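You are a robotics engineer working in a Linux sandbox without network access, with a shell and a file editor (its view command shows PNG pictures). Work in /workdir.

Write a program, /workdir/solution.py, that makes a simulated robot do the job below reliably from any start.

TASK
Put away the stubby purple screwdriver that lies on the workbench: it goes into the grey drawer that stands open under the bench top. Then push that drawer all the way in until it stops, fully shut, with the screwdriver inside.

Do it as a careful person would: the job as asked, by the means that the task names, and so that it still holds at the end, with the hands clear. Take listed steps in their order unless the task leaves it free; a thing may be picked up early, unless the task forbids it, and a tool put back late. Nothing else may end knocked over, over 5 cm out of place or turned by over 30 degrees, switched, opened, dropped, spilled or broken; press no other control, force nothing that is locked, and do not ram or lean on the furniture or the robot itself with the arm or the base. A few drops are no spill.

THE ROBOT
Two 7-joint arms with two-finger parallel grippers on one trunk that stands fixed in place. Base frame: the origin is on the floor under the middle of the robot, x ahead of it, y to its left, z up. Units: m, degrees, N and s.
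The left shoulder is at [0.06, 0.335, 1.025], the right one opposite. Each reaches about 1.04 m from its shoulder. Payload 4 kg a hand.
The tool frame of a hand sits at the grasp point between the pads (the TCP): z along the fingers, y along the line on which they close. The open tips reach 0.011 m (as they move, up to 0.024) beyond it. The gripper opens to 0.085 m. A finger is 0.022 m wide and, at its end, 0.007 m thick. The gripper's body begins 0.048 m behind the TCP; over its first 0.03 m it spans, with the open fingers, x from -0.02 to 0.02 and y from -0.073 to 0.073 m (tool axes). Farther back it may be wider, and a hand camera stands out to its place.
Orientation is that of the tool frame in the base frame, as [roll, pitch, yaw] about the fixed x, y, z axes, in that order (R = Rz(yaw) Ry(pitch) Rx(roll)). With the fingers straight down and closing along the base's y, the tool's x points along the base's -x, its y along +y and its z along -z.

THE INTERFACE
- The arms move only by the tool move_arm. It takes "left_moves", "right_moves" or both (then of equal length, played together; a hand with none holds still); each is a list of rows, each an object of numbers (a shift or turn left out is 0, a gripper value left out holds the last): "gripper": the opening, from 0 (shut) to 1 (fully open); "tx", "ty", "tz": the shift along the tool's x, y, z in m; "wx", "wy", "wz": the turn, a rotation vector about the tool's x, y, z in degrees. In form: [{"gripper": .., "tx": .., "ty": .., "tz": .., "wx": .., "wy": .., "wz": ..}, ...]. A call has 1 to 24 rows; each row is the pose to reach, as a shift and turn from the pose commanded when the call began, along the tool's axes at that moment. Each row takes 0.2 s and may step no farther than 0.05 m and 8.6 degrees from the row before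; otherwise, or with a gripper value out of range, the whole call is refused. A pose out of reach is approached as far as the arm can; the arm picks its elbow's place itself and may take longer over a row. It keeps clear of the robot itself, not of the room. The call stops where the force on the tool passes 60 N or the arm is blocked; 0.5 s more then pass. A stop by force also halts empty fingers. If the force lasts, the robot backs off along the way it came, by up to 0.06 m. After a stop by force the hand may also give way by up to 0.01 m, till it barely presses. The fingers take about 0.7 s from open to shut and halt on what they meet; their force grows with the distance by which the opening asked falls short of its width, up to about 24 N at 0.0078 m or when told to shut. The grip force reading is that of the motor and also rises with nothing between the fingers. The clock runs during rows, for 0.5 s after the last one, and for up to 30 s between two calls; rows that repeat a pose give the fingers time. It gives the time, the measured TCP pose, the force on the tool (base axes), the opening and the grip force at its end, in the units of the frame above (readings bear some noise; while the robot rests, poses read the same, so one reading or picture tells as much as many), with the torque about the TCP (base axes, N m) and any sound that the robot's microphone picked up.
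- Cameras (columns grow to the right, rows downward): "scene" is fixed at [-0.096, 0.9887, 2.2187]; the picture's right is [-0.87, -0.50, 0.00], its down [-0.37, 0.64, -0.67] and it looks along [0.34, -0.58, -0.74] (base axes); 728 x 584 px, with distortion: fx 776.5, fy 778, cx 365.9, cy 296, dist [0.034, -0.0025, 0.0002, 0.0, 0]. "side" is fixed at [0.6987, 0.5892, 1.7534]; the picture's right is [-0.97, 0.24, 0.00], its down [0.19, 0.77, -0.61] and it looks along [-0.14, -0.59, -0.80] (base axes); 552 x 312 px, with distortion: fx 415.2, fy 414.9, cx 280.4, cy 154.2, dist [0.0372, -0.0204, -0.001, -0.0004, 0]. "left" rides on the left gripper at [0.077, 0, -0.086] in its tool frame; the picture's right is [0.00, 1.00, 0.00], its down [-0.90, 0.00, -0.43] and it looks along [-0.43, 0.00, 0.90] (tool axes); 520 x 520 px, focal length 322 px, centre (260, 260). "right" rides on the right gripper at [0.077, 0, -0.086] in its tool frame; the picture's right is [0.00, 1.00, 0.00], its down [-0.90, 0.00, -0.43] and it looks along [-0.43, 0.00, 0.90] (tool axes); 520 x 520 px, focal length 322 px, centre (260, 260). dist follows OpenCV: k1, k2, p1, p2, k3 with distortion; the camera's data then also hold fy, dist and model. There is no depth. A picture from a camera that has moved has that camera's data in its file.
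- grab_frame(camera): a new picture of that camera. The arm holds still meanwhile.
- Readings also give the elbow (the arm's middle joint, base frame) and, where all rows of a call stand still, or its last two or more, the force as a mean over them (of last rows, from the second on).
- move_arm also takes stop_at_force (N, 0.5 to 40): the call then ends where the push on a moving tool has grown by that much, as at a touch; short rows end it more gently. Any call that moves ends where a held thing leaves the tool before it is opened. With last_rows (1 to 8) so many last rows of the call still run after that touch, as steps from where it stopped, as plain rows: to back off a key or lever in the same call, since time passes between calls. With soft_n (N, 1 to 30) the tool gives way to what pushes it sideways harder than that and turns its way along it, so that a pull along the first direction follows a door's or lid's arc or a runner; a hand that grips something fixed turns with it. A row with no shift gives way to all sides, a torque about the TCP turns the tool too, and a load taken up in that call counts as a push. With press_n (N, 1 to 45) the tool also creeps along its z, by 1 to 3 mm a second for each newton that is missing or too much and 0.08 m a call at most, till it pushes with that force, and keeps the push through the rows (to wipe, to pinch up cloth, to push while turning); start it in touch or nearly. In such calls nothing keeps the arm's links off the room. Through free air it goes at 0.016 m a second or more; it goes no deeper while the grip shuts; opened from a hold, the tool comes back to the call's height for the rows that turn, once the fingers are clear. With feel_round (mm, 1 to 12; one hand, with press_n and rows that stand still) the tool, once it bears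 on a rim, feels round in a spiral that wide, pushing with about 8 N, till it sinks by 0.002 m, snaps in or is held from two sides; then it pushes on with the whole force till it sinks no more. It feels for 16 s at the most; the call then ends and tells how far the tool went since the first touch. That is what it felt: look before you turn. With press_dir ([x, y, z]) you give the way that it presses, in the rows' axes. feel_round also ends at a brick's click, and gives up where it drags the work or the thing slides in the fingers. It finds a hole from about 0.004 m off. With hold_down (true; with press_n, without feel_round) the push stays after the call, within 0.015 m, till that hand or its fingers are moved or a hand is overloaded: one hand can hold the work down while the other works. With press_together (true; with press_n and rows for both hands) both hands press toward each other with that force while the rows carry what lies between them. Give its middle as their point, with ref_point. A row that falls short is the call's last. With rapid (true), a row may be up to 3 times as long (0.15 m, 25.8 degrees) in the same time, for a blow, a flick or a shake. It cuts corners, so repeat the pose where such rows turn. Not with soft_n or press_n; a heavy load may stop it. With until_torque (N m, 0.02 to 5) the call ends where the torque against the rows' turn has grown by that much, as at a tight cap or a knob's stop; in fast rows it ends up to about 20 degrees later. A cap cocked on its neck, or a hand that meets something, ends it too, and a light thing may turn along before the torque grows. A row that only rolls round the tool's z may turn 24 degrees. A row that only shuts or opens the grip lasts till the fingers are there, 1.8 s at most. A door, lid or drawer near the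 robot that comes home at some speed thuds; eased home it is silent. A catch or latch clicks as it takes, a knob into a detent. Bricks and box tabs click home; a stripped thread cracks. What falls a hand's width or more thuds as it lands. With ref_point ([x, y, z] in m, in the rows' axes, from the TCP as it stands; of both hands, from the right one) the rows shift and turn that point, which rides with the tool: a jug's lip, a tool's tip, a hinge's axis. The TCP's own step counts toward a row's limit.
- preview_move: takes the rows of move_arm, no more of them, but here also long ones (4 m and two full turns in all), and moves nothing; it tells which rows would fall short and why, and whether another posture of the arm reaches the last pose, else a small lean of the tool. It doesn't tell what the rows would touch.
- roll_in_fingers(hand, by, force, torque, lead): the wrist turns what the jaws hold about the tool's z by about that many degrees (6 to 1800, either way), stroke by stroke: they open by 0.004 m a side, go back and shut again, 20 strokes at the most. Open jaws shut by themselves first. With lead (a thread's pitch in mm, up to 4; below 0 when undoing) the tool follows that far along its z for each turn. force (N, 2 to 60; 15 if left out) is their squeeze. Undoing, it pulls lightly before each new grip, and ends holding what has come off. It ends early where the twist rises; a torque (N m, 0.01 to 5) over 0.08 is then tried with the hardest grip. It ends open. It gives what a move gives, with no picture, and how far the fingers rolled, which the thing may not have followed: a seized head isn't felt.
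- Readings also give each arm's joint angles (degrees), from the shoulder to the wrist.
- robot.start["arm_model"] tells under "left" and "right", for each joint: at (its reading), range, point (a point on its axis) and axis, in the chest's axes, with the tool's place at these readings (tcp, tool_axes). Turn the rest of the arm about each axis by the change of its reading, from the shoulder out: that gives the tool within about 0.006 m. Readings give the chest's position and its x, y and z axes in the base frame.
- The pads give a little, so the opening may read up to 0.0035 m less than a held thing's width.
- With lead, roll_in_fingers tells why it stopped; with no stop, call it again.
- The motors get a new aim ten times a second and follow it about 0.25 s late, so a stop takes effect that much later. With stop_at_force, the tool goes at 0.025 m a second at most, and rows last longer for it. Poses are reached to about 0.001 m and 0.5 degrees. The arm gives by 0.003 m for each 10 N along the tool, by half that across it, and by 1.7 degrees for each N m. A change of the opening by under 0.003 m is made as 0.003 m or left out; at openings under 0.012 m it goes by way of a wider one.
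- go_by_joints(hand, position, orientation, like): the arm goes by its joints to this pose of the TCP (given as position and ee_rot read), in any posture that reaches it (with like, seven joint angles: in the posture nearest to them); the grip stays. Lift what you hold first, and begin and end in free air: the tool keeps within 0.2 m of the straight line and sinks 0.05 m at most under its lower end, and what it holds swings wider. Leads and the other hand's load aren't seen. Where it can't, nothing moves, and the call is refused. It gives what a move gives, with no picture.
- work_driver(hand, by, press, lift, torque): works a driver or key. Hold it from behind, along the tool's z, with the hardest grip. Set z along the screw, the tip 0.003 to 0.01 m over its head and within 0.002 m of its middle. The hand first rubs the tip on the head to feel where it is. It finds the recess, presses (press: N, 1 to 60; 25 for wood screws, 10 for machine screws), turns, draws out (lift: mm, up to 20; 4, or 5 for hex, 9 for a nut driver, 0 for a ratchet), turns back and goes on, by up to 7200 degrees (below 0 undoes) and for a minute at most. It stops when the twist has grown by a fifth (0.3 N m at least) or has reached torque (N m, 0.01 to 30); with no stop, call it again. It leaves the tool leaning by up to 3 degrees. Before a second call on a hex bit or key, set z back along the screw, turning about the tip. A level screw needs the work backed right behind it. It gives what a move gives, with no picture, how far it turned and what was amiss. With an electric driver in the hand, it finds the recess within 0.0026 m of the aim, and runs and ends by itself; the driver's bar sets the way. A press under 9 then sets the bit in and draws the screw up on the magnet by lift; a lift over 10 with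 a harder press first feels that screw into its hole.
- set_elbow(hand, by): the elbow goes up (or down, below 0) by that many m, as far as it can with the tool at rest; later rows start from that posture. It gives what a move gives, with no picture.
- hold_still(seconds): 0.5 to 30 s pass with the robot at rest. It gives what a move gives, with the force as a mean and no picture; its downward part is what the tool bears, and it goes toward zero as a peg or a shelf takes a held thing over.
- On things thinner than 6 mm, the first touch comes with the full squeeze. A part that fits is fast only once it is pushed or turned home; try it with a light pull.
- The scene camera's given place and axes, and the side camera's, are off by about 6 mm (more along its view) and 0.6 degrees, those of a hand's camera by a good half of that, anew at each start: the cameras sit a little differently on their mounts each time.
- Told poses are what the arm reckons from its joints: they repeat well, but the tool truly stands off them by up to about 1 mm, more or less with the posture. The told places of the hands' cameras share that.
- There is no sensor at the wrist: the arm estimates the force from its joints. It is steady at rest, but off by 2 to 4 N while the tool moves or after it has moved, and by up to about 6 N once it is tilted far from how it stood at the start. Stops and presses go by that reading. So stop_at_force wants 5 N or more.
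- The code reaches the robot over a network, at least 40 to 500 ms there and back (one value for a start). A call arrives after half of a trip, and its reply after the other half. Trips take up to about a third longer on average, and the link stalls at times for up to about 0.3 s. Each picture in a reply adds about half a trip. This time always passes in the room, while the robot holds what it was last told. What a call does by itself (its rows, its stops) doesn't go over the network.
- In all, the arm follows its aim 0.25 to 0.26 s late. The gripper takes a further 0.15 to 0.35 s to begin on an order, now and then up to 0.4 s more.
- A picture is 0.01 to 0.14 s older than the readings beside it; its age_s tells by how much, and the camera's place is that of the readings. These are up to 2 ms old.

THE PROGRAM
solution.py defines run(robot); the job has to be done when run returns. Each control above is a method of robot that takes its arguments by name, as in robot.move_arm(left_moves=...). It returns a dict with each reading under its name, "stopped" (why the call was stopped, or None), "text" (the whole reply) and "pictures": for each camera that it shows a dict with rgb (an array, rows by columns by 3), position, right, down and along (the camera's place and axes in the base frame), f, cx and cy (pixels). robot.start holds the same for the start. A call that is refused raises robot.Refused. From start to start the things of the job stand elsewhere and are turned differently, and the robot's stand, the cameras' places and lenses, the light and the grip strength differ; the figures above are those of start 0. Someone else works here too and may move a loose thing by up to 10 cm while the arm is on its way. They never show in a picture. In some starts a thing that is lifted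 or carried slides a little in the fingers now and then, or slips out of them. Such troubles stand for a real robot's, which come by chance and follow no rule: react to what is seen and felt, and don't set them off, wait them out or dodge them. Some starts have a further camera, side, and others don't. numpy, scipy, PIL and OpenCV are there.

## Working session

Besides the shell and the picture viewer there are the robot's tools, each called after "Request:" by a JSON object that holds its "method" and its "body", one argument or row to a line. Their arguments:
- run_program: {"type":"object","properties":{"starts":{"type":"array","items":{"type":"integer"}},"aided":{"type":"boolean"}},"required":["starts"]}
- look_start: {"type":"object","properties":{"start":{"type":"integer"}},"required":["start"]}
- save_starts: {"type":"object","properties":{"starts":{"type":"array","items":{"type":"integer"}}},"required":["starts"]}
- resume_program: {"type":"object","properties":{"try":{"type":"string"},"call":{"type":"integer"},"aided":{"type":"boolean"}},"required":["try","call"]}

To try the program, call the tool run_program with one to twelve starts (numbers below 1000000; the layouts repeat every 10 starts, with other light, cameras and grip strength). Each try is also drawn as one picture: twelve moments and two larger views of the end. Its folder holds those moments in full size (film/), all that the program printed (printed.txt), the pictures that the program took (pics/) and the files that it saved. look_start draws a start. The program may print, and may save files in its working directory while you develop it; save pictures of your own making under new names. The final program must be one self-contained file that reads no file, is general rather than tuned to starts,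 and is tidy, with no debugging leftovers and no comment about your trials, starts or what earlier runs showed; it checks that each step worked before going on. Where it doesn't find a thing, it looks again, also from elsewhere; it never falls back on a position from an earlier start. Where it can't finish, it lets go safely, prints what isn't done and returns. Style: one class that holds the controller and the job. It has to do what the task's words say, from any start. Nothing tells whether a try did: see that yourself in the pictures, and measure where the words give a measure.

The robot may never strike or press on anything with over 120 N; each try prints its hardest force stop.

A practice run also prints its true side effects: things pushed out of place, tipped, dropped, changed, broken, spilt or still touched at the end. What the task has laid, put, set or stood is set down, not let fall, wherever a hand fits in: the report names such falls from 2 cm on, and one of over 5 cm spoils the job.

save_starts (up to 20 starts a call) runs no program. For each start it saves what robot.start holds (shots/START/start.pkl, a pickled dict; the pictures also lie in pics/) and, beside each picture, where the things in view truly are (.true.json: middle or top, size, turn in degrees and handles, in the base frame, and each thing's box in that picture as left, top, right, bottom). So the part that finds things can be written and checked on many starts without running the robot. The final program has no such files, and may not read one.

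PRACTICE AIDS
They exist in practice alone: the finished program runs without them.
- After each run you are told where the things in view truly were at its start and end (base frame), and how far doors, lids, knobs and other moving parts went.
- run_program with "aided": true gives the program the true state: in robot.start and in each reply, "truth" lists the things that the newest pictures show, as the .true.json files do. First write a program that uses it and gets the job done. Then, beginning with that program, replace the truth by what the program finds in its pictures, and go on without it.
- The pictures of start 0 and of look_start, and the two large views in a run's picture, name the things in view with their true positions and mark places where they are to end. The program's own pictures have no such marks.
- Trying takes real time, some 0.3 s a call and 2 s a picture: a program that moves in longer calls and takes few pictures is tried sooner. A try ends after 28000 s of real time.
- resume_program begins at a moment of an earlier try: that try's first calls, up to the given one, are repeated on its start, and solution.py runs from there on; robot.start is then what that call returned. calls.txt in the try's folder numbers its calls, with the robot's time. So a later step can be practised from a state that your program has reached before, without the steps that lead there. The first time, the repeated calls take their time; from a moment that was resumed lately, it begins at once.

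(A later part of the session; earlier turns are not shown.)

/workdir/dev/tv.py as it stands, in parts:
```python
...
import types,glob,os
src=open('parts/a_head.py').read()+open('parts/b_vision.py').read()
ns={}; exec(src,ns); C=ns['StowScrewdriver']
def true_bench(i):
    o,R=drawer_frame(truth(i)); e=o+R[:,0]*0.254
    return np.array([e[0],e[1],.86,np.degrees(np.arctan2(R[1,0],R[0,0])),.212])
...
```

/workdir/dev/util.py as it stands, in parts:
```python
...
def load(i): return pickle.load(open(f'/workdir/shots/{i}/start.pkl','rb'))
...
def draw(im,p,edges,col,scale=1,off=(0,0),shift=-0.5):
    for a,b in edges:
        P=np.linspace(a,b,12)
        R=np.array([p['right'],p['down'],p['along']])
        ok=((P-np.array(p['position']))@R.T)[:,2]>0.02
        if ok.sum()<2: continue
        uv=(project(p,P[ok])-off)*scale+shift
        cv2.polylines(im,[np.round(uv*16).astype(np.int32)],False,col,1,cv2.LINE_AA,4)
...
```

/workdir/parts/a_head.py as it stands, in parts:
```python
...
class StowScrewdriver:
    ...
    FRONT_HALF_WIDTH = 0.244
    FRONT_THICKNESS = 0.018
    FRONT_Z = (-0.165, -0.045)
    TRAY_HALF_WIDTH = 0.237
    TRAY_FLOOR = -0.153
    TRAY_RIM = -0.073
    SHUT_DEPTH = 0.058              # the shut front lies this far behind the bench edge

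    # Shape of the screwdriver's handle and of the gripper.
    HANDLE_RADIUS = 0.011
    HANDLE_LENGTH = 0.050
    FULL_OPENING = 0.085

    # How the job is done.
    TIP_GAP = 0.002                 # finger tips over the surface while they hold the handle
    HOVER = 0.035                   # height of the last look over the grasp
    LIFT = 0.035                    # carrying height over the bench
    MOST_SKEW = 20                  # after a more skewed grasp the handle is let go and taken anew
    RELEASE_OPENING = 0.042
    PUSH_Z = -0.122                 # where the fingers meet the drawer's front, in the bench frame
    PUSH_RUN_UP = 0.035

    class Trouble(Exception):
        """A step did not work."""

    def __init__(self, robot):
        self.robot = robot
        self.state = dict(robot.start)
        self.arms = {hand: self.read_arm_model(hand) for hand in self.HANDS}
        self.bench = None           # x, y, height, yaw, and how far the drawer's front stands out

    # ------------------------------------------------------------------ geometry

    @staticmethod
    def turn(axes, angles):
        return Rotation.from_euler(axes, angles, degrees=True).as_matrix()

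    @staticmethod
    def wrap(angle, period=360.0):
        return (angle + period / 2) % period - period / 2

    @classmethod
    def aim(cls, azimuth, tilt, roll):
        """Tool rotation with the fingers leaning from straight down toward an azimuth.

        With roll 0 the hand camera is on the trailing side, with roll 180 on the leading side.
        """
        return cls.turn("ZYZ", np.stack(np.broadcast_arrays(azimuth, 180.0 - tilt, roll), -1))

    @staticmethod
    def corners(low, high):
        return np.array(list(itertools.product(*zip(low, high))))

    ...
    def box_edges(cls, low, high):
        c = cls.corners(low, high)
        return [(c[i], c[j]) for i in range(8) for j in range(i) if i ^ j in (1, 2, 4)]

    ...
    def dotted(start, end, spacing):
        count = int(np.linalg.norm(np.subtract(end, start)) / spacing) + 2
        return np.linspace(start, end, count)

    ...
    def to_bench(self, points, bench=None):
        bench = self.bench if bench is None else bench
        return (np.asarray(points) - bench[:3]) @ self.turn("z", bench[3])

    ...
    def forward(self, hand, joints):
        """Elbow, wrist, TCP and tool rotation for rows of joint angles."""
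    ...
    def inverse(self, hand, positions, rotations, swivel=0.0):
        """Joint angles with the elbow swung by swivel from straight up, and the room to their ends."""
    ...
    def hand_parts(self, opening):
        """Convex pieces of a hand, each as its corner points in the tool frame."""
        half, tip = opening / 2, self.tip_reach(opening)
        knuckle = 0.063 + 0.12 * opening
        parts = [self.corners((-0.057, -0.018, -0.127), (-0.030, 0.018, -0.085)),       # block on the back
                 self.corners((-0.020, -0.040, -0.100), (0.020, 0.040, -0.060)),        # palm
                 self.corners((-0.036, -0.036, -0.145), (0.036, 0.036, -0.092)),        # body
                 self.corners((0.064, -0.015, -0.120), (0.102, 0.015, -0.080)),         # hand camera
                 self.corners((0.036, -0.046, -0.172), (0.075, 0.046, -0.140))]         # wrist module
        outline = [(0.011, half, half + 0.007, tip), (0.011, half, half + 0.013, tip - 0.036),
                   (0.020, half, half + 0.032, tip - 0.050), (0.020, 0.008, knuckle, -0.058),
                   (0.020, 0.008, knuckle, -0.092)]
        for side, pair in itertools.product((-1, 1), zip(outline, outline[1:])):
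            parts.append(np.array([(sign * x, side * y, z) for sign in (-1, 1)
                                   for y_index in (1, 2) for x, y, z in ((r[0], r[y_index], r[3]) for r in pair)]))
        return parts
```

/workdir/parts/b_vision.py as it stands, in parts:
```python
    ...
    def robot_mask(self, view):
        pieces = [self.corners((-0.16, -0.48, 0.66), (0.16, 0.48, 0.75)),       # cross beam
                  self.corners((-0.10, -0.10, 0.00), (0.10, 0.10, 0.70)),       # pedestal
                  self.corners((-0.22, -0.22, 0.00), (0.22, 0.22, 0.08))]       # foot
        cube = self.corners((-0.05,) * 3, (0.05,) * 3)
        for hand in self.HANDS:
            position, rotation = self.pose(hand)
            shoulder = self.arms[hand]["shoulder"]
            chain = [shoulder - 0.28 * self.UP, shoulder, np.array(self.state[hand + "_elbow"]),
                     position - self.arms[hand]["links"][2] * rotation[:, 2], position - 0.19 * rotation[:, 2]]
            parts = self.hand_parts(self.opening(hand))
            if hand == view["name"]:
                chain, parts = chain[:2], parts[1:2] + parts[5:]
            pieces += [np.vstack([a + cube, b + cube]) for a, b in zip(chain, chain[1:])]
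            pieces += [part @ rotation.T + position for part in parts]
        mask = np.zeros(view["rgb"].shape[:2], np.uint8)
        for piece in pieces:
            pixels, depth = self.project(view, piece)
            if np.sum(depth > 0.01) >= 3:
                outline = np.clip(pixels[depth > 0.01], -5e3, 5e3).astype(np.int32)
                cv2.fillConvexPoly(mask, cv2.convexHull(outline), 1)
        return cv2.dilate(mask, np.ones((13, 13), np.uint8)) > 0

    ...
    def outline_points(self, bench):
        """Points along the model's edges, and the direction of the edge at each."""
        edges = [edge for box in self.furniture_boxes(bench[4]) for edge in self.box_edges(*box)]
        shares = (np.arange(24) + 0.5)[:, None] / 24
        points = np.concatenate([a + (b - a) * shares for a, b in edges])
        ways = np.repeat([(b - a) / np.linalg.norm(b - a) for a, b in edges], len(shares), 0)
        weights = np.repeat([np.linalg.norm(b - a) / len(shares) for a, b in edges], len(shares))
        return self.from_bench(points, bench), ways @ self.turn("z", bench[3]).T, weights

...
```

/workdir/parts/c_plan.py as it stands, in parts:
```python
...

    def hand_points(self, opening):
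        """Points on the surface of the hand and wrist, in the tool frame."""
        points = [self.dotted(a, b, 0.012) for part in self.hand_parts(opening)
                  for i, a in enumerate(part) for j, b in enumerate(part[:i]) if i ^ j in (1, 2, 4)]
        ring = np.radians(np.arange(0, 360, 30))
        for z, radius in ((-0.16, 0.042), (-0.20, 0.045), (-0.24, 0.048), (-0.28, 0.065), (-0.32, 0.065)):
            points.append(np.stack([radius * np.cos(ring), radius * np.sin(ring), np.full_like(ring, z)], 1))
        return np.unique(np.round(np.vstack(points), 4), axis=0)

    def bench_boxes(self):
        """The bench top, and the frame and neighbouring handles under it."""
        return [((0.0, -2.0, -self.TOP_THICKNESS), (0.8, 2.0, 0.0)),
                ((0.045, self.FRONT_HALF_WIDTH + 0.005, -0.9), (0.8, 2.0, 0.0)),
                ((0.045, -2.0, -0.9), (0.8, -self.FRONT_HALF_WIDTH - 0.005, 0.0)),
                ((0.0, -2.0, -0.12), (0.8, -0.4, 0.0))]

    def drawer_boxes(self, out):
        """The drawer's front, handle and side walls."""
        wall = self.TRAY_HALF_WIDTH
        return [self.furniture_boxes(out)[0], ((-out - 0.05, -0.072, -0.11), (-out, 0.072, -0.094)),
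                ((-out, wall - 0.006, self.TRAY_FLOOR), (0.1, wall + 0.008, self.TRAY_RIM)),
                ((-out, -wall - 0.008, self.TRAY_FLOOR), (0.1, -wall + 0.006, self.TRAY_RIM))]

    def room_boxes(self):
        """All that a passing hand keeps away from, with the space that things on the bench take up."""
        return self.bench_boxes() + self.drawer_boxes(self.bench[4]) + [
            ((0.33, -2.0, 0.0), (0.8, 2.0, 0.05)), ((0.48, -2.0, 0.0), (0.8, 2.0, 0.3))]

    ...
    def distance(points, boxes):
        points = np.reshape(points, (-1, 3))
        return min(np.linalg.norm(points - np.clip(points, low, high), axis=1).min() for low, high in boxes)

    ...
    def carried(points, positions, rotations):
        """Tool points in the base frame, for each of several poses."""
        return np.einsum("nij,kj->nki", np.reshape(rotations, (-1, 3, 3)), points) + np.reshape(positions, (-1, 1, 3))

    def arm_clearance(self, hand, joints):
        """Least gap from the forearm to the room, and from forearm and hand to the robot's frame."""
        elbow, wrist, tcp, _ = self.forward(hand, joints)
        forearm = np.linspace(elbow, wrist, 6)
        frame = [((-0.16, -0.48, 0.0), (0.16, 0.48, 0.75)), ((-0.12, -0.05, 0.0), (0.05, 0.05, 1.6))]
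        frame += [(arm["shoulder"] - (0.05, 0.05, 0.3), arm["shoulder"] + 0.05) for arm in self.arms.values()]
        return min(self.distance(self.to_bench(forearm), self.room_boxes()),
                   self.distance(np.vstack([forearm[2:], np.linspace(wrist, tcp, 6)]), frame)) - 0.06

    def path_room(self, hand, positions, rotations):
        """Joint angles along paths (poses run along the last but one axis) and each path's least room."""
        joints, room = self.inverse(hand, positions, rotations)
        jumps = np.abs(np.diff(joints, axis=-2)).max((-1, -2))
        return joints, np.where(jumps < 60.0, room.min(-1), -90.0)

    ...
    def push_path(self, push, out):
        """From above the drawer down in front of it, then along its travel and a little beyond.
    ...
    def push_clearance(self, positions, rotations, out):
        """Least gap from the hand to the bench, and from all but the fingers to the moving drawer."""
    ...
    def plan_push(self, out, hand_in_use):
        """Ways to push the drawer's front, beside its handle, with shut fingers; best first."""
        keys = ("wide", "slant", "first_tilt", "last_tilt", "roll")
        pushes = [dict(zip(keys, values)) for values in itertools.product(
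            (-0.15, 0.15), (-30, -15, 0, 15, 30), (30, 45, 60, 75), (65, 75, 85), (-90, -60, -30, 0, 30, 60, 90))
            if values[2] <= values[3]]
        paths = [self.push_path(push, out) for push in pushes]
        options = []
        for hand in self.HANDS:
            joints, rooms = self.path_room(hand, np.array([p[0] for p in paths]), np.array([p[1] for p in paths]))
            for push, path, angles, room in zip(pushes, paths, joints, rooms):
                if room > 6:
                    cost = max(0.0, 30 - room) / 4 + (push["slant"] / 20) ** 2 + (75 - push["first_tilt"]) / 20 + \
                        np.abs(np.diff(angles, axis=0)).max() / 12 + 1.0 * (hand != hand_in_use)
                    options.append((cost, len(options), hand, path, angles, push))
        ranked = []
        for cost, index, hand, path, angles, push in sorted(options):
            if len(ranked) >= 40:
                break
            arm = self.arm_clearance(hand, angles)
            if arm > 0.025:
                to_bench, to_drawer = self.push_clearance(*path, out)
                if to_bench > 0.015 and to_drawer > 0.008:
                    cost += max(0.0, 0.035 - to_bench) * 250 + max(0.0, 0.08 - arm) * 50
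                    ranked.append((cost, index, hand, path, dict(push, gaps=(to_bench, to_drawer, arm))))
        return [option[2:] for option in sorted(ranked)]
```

```bash
cd /workdir; cat > dev/tp2.py <<'E'
import sys,time; sys.path.insert(0,'dev')
from util import *
import types, itertools
src=''.join(open(f'parts/{n}.py').read() for n in('a_head','b_vision','c_plan'))
ns={}; exec(src,ns); C=ns['StowScrewdriver']
from tv import true_bench
np.set_printoptions(linewidth=200,suppress=True)
for i,h,w in [(0,'left',.15),(0,'left',-.15),(1,'right',.15),(1,'right',-.15),(8,'right',-.15),(8,'left',-.15)]:
    s=load(i); j=C(types.SimpleNamespace(start=s)); j.bench=true_bench(i)
    for roll in (0,90):
        push=dict(wide=w,slant=0,first_tilt=45,last_tilt=75,roll=roll); P,R=j.push_path(push,.212)
        q,room=j.inverse(h,P,R)
        print(i,h,w,roll,room.round(),np.round(j.push_clearance(P,R,.212),3),round(j.arm_clearance(h,q),3),q[0].round(),q[3].round(),q[-1].round())
E
python3 dev/tp2.py
```

```text
0 left 0.15 0 [ 3. -4. -7. -6. -3.  0.  4.  8. 13. 19. 25. 24. 22.] [0.021 0.023] -0.019 [ 59.   4.  -0. 142.  81.  38.  52.] [ 59.  58.   0. 151. 138.  64. -27.] [ 27.  74.   0. 110. 153.  79.  -2.]
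0 left 0.15 90 [ 3. -4. -7. -6. -3.  0.  4.  8. 13. 19. 25. 24. 22.] [0.002 0.017] -0.019 [ 59.   4.  -0. 142.  81.  38. 142.] [ 59.  58.   0. 151. 138.  64.  63.] [ 27.  74.   0. 110. 153.  79.  88.]
0 left -0.15 0 [49. 43. 40. 37. 40. 42. 45. 48. 51. 51. 48. 46. 45.] [0.021 0.023] -0.019 [77. 34.  0. 93. 56. 57. 69.] [77. 56.  0. 98. 76. 45. 37.] [ 55.  81.   0.  67. 113.  59.  30.]
0 left -0.15 90 [16. 27. 38. 37. 40. 42. 45. 48. 51. 51. 48. 46. 45.] [0.002 0.017] -0.019 [ 77.  34.   0.  93.  56.  57. 159.] [ 77.  56.   0.  98.  76.  45. 127.] [ 55.  81.   0.  67. 113.  59. 120.]
1 right 0.15 0 [14.  9.  6.  7. 10. 14. 18. 23. 24. 23. 21. 20. 19.] [0.021 0.023] -0.031 [ 86.  12.  -0. 131.  91.  28.  58.] [ 86.  52.  -0. 138. 145.  53.  -8.] [ 67.  75.  -0.  92. 156.  64.   5.]
1 right 0.15 90 [14.  9.  6.  7. 10. 14. 18. 23. 24. 23. 21. 20. 19.] [0.002 0.017] -0.031 [ 86.  12.  -0. 131.  91.  28. -32.] [ 86.  52.  -0. 138. 145.  53. -98.] [ 67.  75.  -0.  92. 156.  64. -85.]
1 right -0.15 0 [ 8.  2. -1.  0.  4.  8. 13. 15. 15. 14. 13. 12. 11.] [0.021 0.023] -0.019 [  15.    8.   -0.  137. -105.   21.  -52.] [  15.   54.   -0.  145. -157.   62.   10.] [  30.   75.   -0.   96. -164.   66.   -3.]
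1 right -0.15 90 [ 8.  2. -1.  0.  4.  8. 13. 15. 15. 14. 13. 12. 11.] [0.002 0.017] -0.019 [  15.    8.   -0.  137. -105.   21. -142.] [  15.   54.   -0.  145. -157.   62.  -80.] [  30.   75.   -0.   96. -164.   66.  -93.]
8 right -0.15 0 [32. 28. 26. 27. 27. 29. 30. 32. 35. 38. 42. 44. 46.] [0.021 0.023] -0.045 [ 89.  23.  -0. 113.  56.  59.  54.] [ 89.  52.  -0. 118.  81.  46.  14.] [ 58.  75.  -0.  97. 119.  71.   8.]
8 right -0.15 90 [32. 28. 26. 27. 27. 29. 30. 32. 35. 38. 42. 44. 46.] [0.002 0.017] -0.045 [ 89.  23.  -0. 113.  56.  59. -36.] [ 89.  52.  -0. 118.  81.  46. -76.] [ 58.  75.  -0.  97. 119.  71. -82.]
8 left -0.15 0 [14.  8.  6.  7.  8.  9. 11. 14. 17. 21. 25. 28. 32.] [0.021 0.023] -0.043 [ 89.  12.   0. 131.  60.  55.  47.] [ 89.  52.   0. 138. 102.  46. -15.] [ 49.  75.   0. 113. 132.  80.  -6.]
8 left -0.15 90 [14.  8.  6.  7.  8.  9. 11. 14. 17. 21. 25. 28. 32.] [0.002 0.017] -0.043 [ 89.  12.   0. 131.  60.  55. 137.] [ 89.  52.   0. 138. 102.  46.  75.] [ 49.  75.   0. 113. 132.  80.  84.]
```

```bash
cd /workdir; python3 - <<'E'
s=open('parts/c_plan.py').read()
s=s.replace('''    def room_boxes(self):
        """All that a passing hand keeps away from, with the space that things on the bench take up."""
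        return self.bench_boxes() + self.drawer_boxes(self.bench[4]) + [''','''    def room_boxes(self, out=None):
        """All that a passing hand keeps away from, with the space that things on the bench take up."""
        return self.bench_boxes() + self.drawer_boxes(self.bench[4] if out is None else out) + [''')
s=s.replace("def arm_clearance(self, hand, joints):","def arm_clearance(self, hand, joints, out=None):")
s=s.replace("self.distance(self.to_bench(forearm), self.room_boxes()),","self.distance(self.to_bench(forearm), self.room_boxes(out)),")
s=s.replace("arm = self.arm_clearance(hand, angles)\n","arm = self.arm_clearance(hand, angles, -self.SHUT_DEPTH)\n")
open('parts/c_plan.py','w').write(s)
E
sed -i 's/PUSH_Z = -0.122 /PUSH_Z = -0.130 /' parts/a_head.py
python3 dev/tp.py | grep -i push
cat > dev/beam.py <<'E'
import sys; sys.path.insert(0,'dev')
from util import *
out=[]
for i in (0,3,7):
    s=load(i); p=s['pictures']['scene']; im=np.ascontiguousarray((255*(p['rgb'][:,:,::-1]/255.)**0.7).astype(np.uint8))
    draw(im,p,box_edges((-.10,-.48,.69),(.12,.48,.74))+box_edges((-.06,-.025,.74),(-.01,.025,1.5)),(0,255,0))
    out.append(im)
cv2.imwrite('dev/z.png',np.hstack(out))
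E
python3 dev/beam.py
```

```text
    push 38 right {'wide': 0.15, 'slant': 0, 'first_tilt': 30, 'last_tilt': 85, 'roll': 0, 'gaps': [0.042, 0.014, 0.069]} 28.0 2.1 [70 53  0 92 53 36 66] [ 56  90   0  59 117  69  28]
    push 40 left {'wide': -0.15, 'slant': 0, 'first_tilt': 45, 'last_tilt': 85, 'roll': -30, 'gaps': [0.037, 0.018, 0.114]} 24.0 1.0 [69 71  0 59 42 77 17] [49 90  0 58 84 88  2]
    push 38 left {'wide': -0.15, 'slant': 0, 'first_tilt': 30, 'last_tilt': 85, 'roll': 0, 'gaps': [0.042, 0.014, 0.068]} 27.0 2.1 [70 52  0 94 55 35 64] [ 55  89   0  61 119  69  26]
    push 40 left {'wide': -0.15, 'slant': 0, 'first_tilt': 45, 'last_tilt': 85, 'roll': -30, 'gaps': [0.037, 0.018, 0.114]} 24.0 1.0 [69 71  0 59 42 77 17] [49 90  0 58 84 88  2]
    push 40 right {'wide': 0.15, 'slant': 0, 'first_tilt': 45, 'last_tilt': 85, 'roll': 30, 'gaps': [0.037, 0.018, 0.117]} 23.0 1.3 [69 72  0 55 41 78 18] [49 91  0 55 84 88  4]
    push 40 right {'wide': 0.15, 'slant': 0, 'first_tilt': 45, 'last_tilt': 85, 'roll': -30, 'gaps': [0.037, 0.018, 0.12]} 29.0 0.8 [66 65  0 75 45 68 71] [44 87  0 69 89 85 54]
    push 40 right {'wide': 0.15, 'slant': 0, 'first_tilt': 45, 'last_tilt': 85, 'roll': -30, 'gaps': [0.037, 0.018, 0.117]} 23.0 1.3 [69 72  0 55 41 78 78] [49 91  0 55 84 88 64]
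    push 40 right {'wide': 0.15, 'slant': 0, 'first_tilt': 45, 'last_tilt': 85, 'roll': -30, 'gaps': [0.037, 0.018, 0.117]} 23.0 1.3 [69 72  0 55 41 78 78] [49 91  0 55 84 88 64]
    NO PUSH
    push 40 left {'wide': -0.15, 'slant': 0, 'first_tilt': 45, 'last_tilt': 85, 'roll': -30, 'gaps': [0.037, 0.018, 0.166]} 31.0 0.7 [60 67  0 69 47 68 17] [39 90  0 58 92 83  2]
```

View /workdir/dev/z.png

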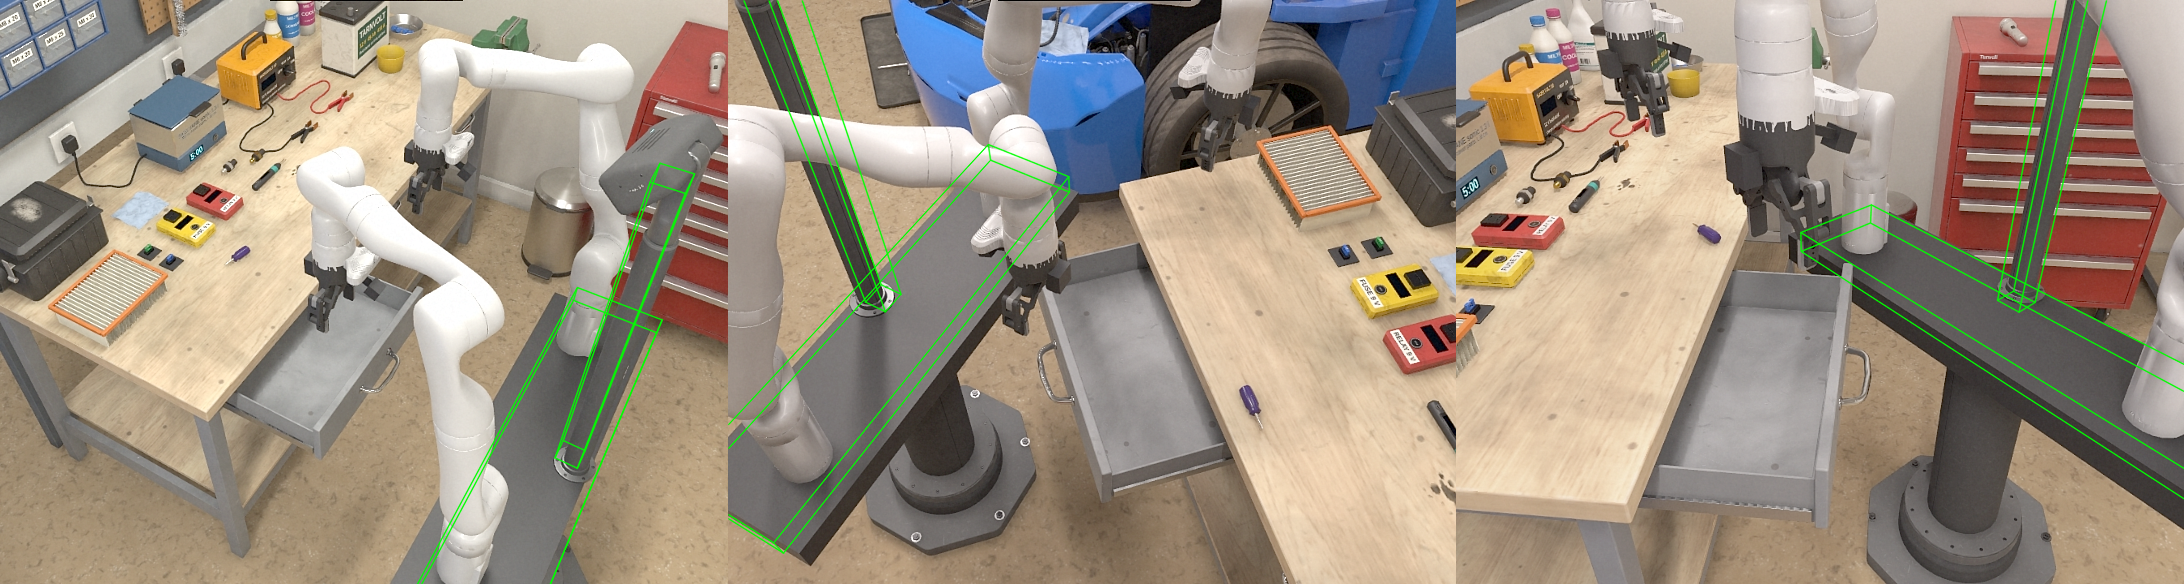

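```bash
cd /workdir; python3 - <<'E'
s=open('parts/c_plan.py').read()
old=s[s.index("    def arm_clearance("):s.index("    def path_room(")]
new='''    def arm_clearance(self, hand, joints, out=None):
        """Least gap from the forearm to the room, and from forearm and hand to the robot's frame."""
        elbow, wrist, tcp, tool = self.forward(hand, joints)
        forearm = np.linspace(elbow, wrist, 6)
        frame = [self.BEAM, self.MAST]
        frame += [(arm["shoulder"] - (0.05, 0.05, 0.3), arm["shoulder"] + 0.05) for arm in self.arms.values()]
        return min(self.distance(self.to_bench(forearm), self.room_boxes(out)) - 0.055,
                   self.distance(forearm[2:], frame) - 0.055,
                   self.distance(self.carried(self.hand_points(0.05)[::3], tcp, tool), frame))

'''
s=s.replace(old,new)
old=s[s.index("    def hand_points("):s.index("    def bench_boxes(")]
new='''    def hand_points(self, opening):
        """Points on the surface of the hand and wrist, in the tool frame."""
        opening = round(opening, 3)
        if opening not in self.hand_shapes:
            points = [self.dotted(a, b, 0.012) for part in self.hand_parts(opening) for a, b in self.edges(part)]
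            ring = np.radians(np.arange(0, 360, 30))
            for z, radius in ((-0.16, 0.042), (-0.20, 0.045), (-0.24, 0.048), (-0.28, 0.065), (-0.32, 0.065)):
                points.append(np.stack([radius * np.cos(ring), radius * np.sin(ring), np.full_like(ring, z)], 1))
            self.hand_shapes[opening] = np.unique(np.round(np.vstack(points), 4), axis=0)
        return self.hand_shapes[opening]

'''
s=s.replace(old,new)
s=s.replace("(30, 45, 60, 75), (65, 75, 85)","(20, 30, 45, 60, 75), (70, 85)")
s=s.replace("to_bench > 0.015 and to_drawer > 0.008","to_bench > 0.015 and to_drawer > 0.005")
open('parts/c_plan.py','w').write(s)
s=open('parts/a_head.py').read()
old=s[s.index("    @classmethod\n    def box_edges"):s.index("    @staticmethod\n    def dotted")]
s=s.replace(old,'''    @staticmethod
    def edges(corners):
        return [(corners[i], corners[j]) for i in range(8) for j in range(i) if i ^ j in (1, 2, 4)]

''')
s=s.replace('''    # Shape of the screwdriver's handle and of the gripper.
''','''    # Shape of the robot's frame (base frame), of its gripper and of the screwdriver's handle.
    BEAM = ((-0.11, -0.48, 0.66), (0.155, 0.48, 0.745))
    MAST = ((-0.10, -0.04, 0.745), (0.0, 0.04, 1.6))
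''')
s=s.replace('''        self.bench = None ''','''        self.hand_shapes = {}
        self.bench = None ''')
s=s.replace('''            parts.append(np.array([(sign * x, side * y, z) for sign in (-1, 1)
                                   for y_index in (1, 2) for x, y, z in ((r[0], r[y_index], r[3]) for r in pair)]))
''','''            parts.append(np.array([(sign * x, side * y, z) for x, inner, outer, z in pair
                                   for y in (inner, outer) for sign in (-1, 1)]))
''')
open('parts/a_head.py','w').write(s)
s=open('parts/b_vision.py').read()
s=s.replace("for edge in self.box_edges(*box)]","for edge in self.edges(self.corners(*box))]")
s=s.replace("self.corners((-0.16, -0.48, 0.66), (0.16, 0.48, 0.75)),       # cross beam","self.corners(*self.BEAM), self.corners(*self.MAST),")
open('parts/b_vision.py','w').write(s)
E
python3 dev/tp.py | grep -i push
```

```text
    push 40 right {'wide': 0.15, 'slant': 0, 'first_tilt': 45, 'last_tilt': 85, 'roll': -30, 'gaps': [0.037, 0.018, 0.076]} 36.0 0.4 [78 58  0 96 76 45 68] [ 56  90   0  59 117  69  58]
    push 40 left {'wide': -0.15, 'slant': -15, 'first_tilt': 60, 'last_tilt': 85, 'roll': -30, 'gaps': [0.036, 0.005, 0.049]} 32.0 0.9 [76 73  0 70 60 75  7] [ 48  85   0  80 100  82 -15]
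    push 40 left {'wide': -0.15, 'slant': 0, 'first_tilt': 45, 'last_tilt': 85, 'roll': -30, 'gaps': [0.037, 0.018, 0.076]} 37.0 0.4 [77 57  0 98 77 45  5] [ 55  89   0  61 119  69  -4]
    push 40 left {'wide': -0.15, 'slant': -15, 'first_tilt': 60, 'last_tilt': 85, 'roll': -30, 'gaps': [0.036, 0.005, 0.049]} 32.0 0.9 [76 73  0 70 60 75  7] [ 48  85   0  80 100  82 -15]
    push 40 right {'wide': 0.15, 'slant': 15, 'first_tilt': 60, 'last_tilt': 85, 'roll': 30, 'gaps': [0.036, 0.005, 0.053]} 31.0 0.8 [75 74  0 67 60 76  9] [ 48  85   0  78 100  82 -13]
    push 40 right {'wide': 0.15, 'slant': 15, 'first_tilt': 60, 'last_tilt': 85, 'roll': 30, 'gaps': [0.036, 0.005, 0.084]} 33.0 0.6 [73 69  0 84 65 69 -2] [ 42  84   0  88 107  83 -23]
    push 40 right {'wide': 0.15, 'slant': 15, 'first_tilt': 60, 'last_tilt': 85, 'roll': 30, 'gaps': [0.036, 0.005, 0.053]} 31.0 0.9 [75 74  0 67 60 76  9] [ 48  85   0  78 100  82 -13]
    push 40 right {'wide': 0.15, 'slant': 15, 'first_tilt': 60, 'last_tilt': 85, 'roll': 30, 'gaps': [0.036, 0.005, 0.053]} 32.0 0.9 [75 74  0 67 60 76  9] [ 48  85   0  78 100  82 -13]
    push 3 left {'wide': -0.15, 'slant': 30, 'first_tilt': 45, 'last_tilt': 85, 'roll': 90, 'gaps': [0.021, 0.006, 0.03]} 28.0 0.7 [ 84  53   0 116  57  50 102] [ 58  86   0  76  90  85 108]
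    push 40 left {'wide': -0.15, 'slant': -15, 'first_tilt': 60, 'last_tilt': 85, 'roll': -30, 'gaps': [0.036, 0.005, 0.137]} 36.0 0.4 [67 70  0 81 69 67  2] [ 37  85   0  79 111  79 -15]
```

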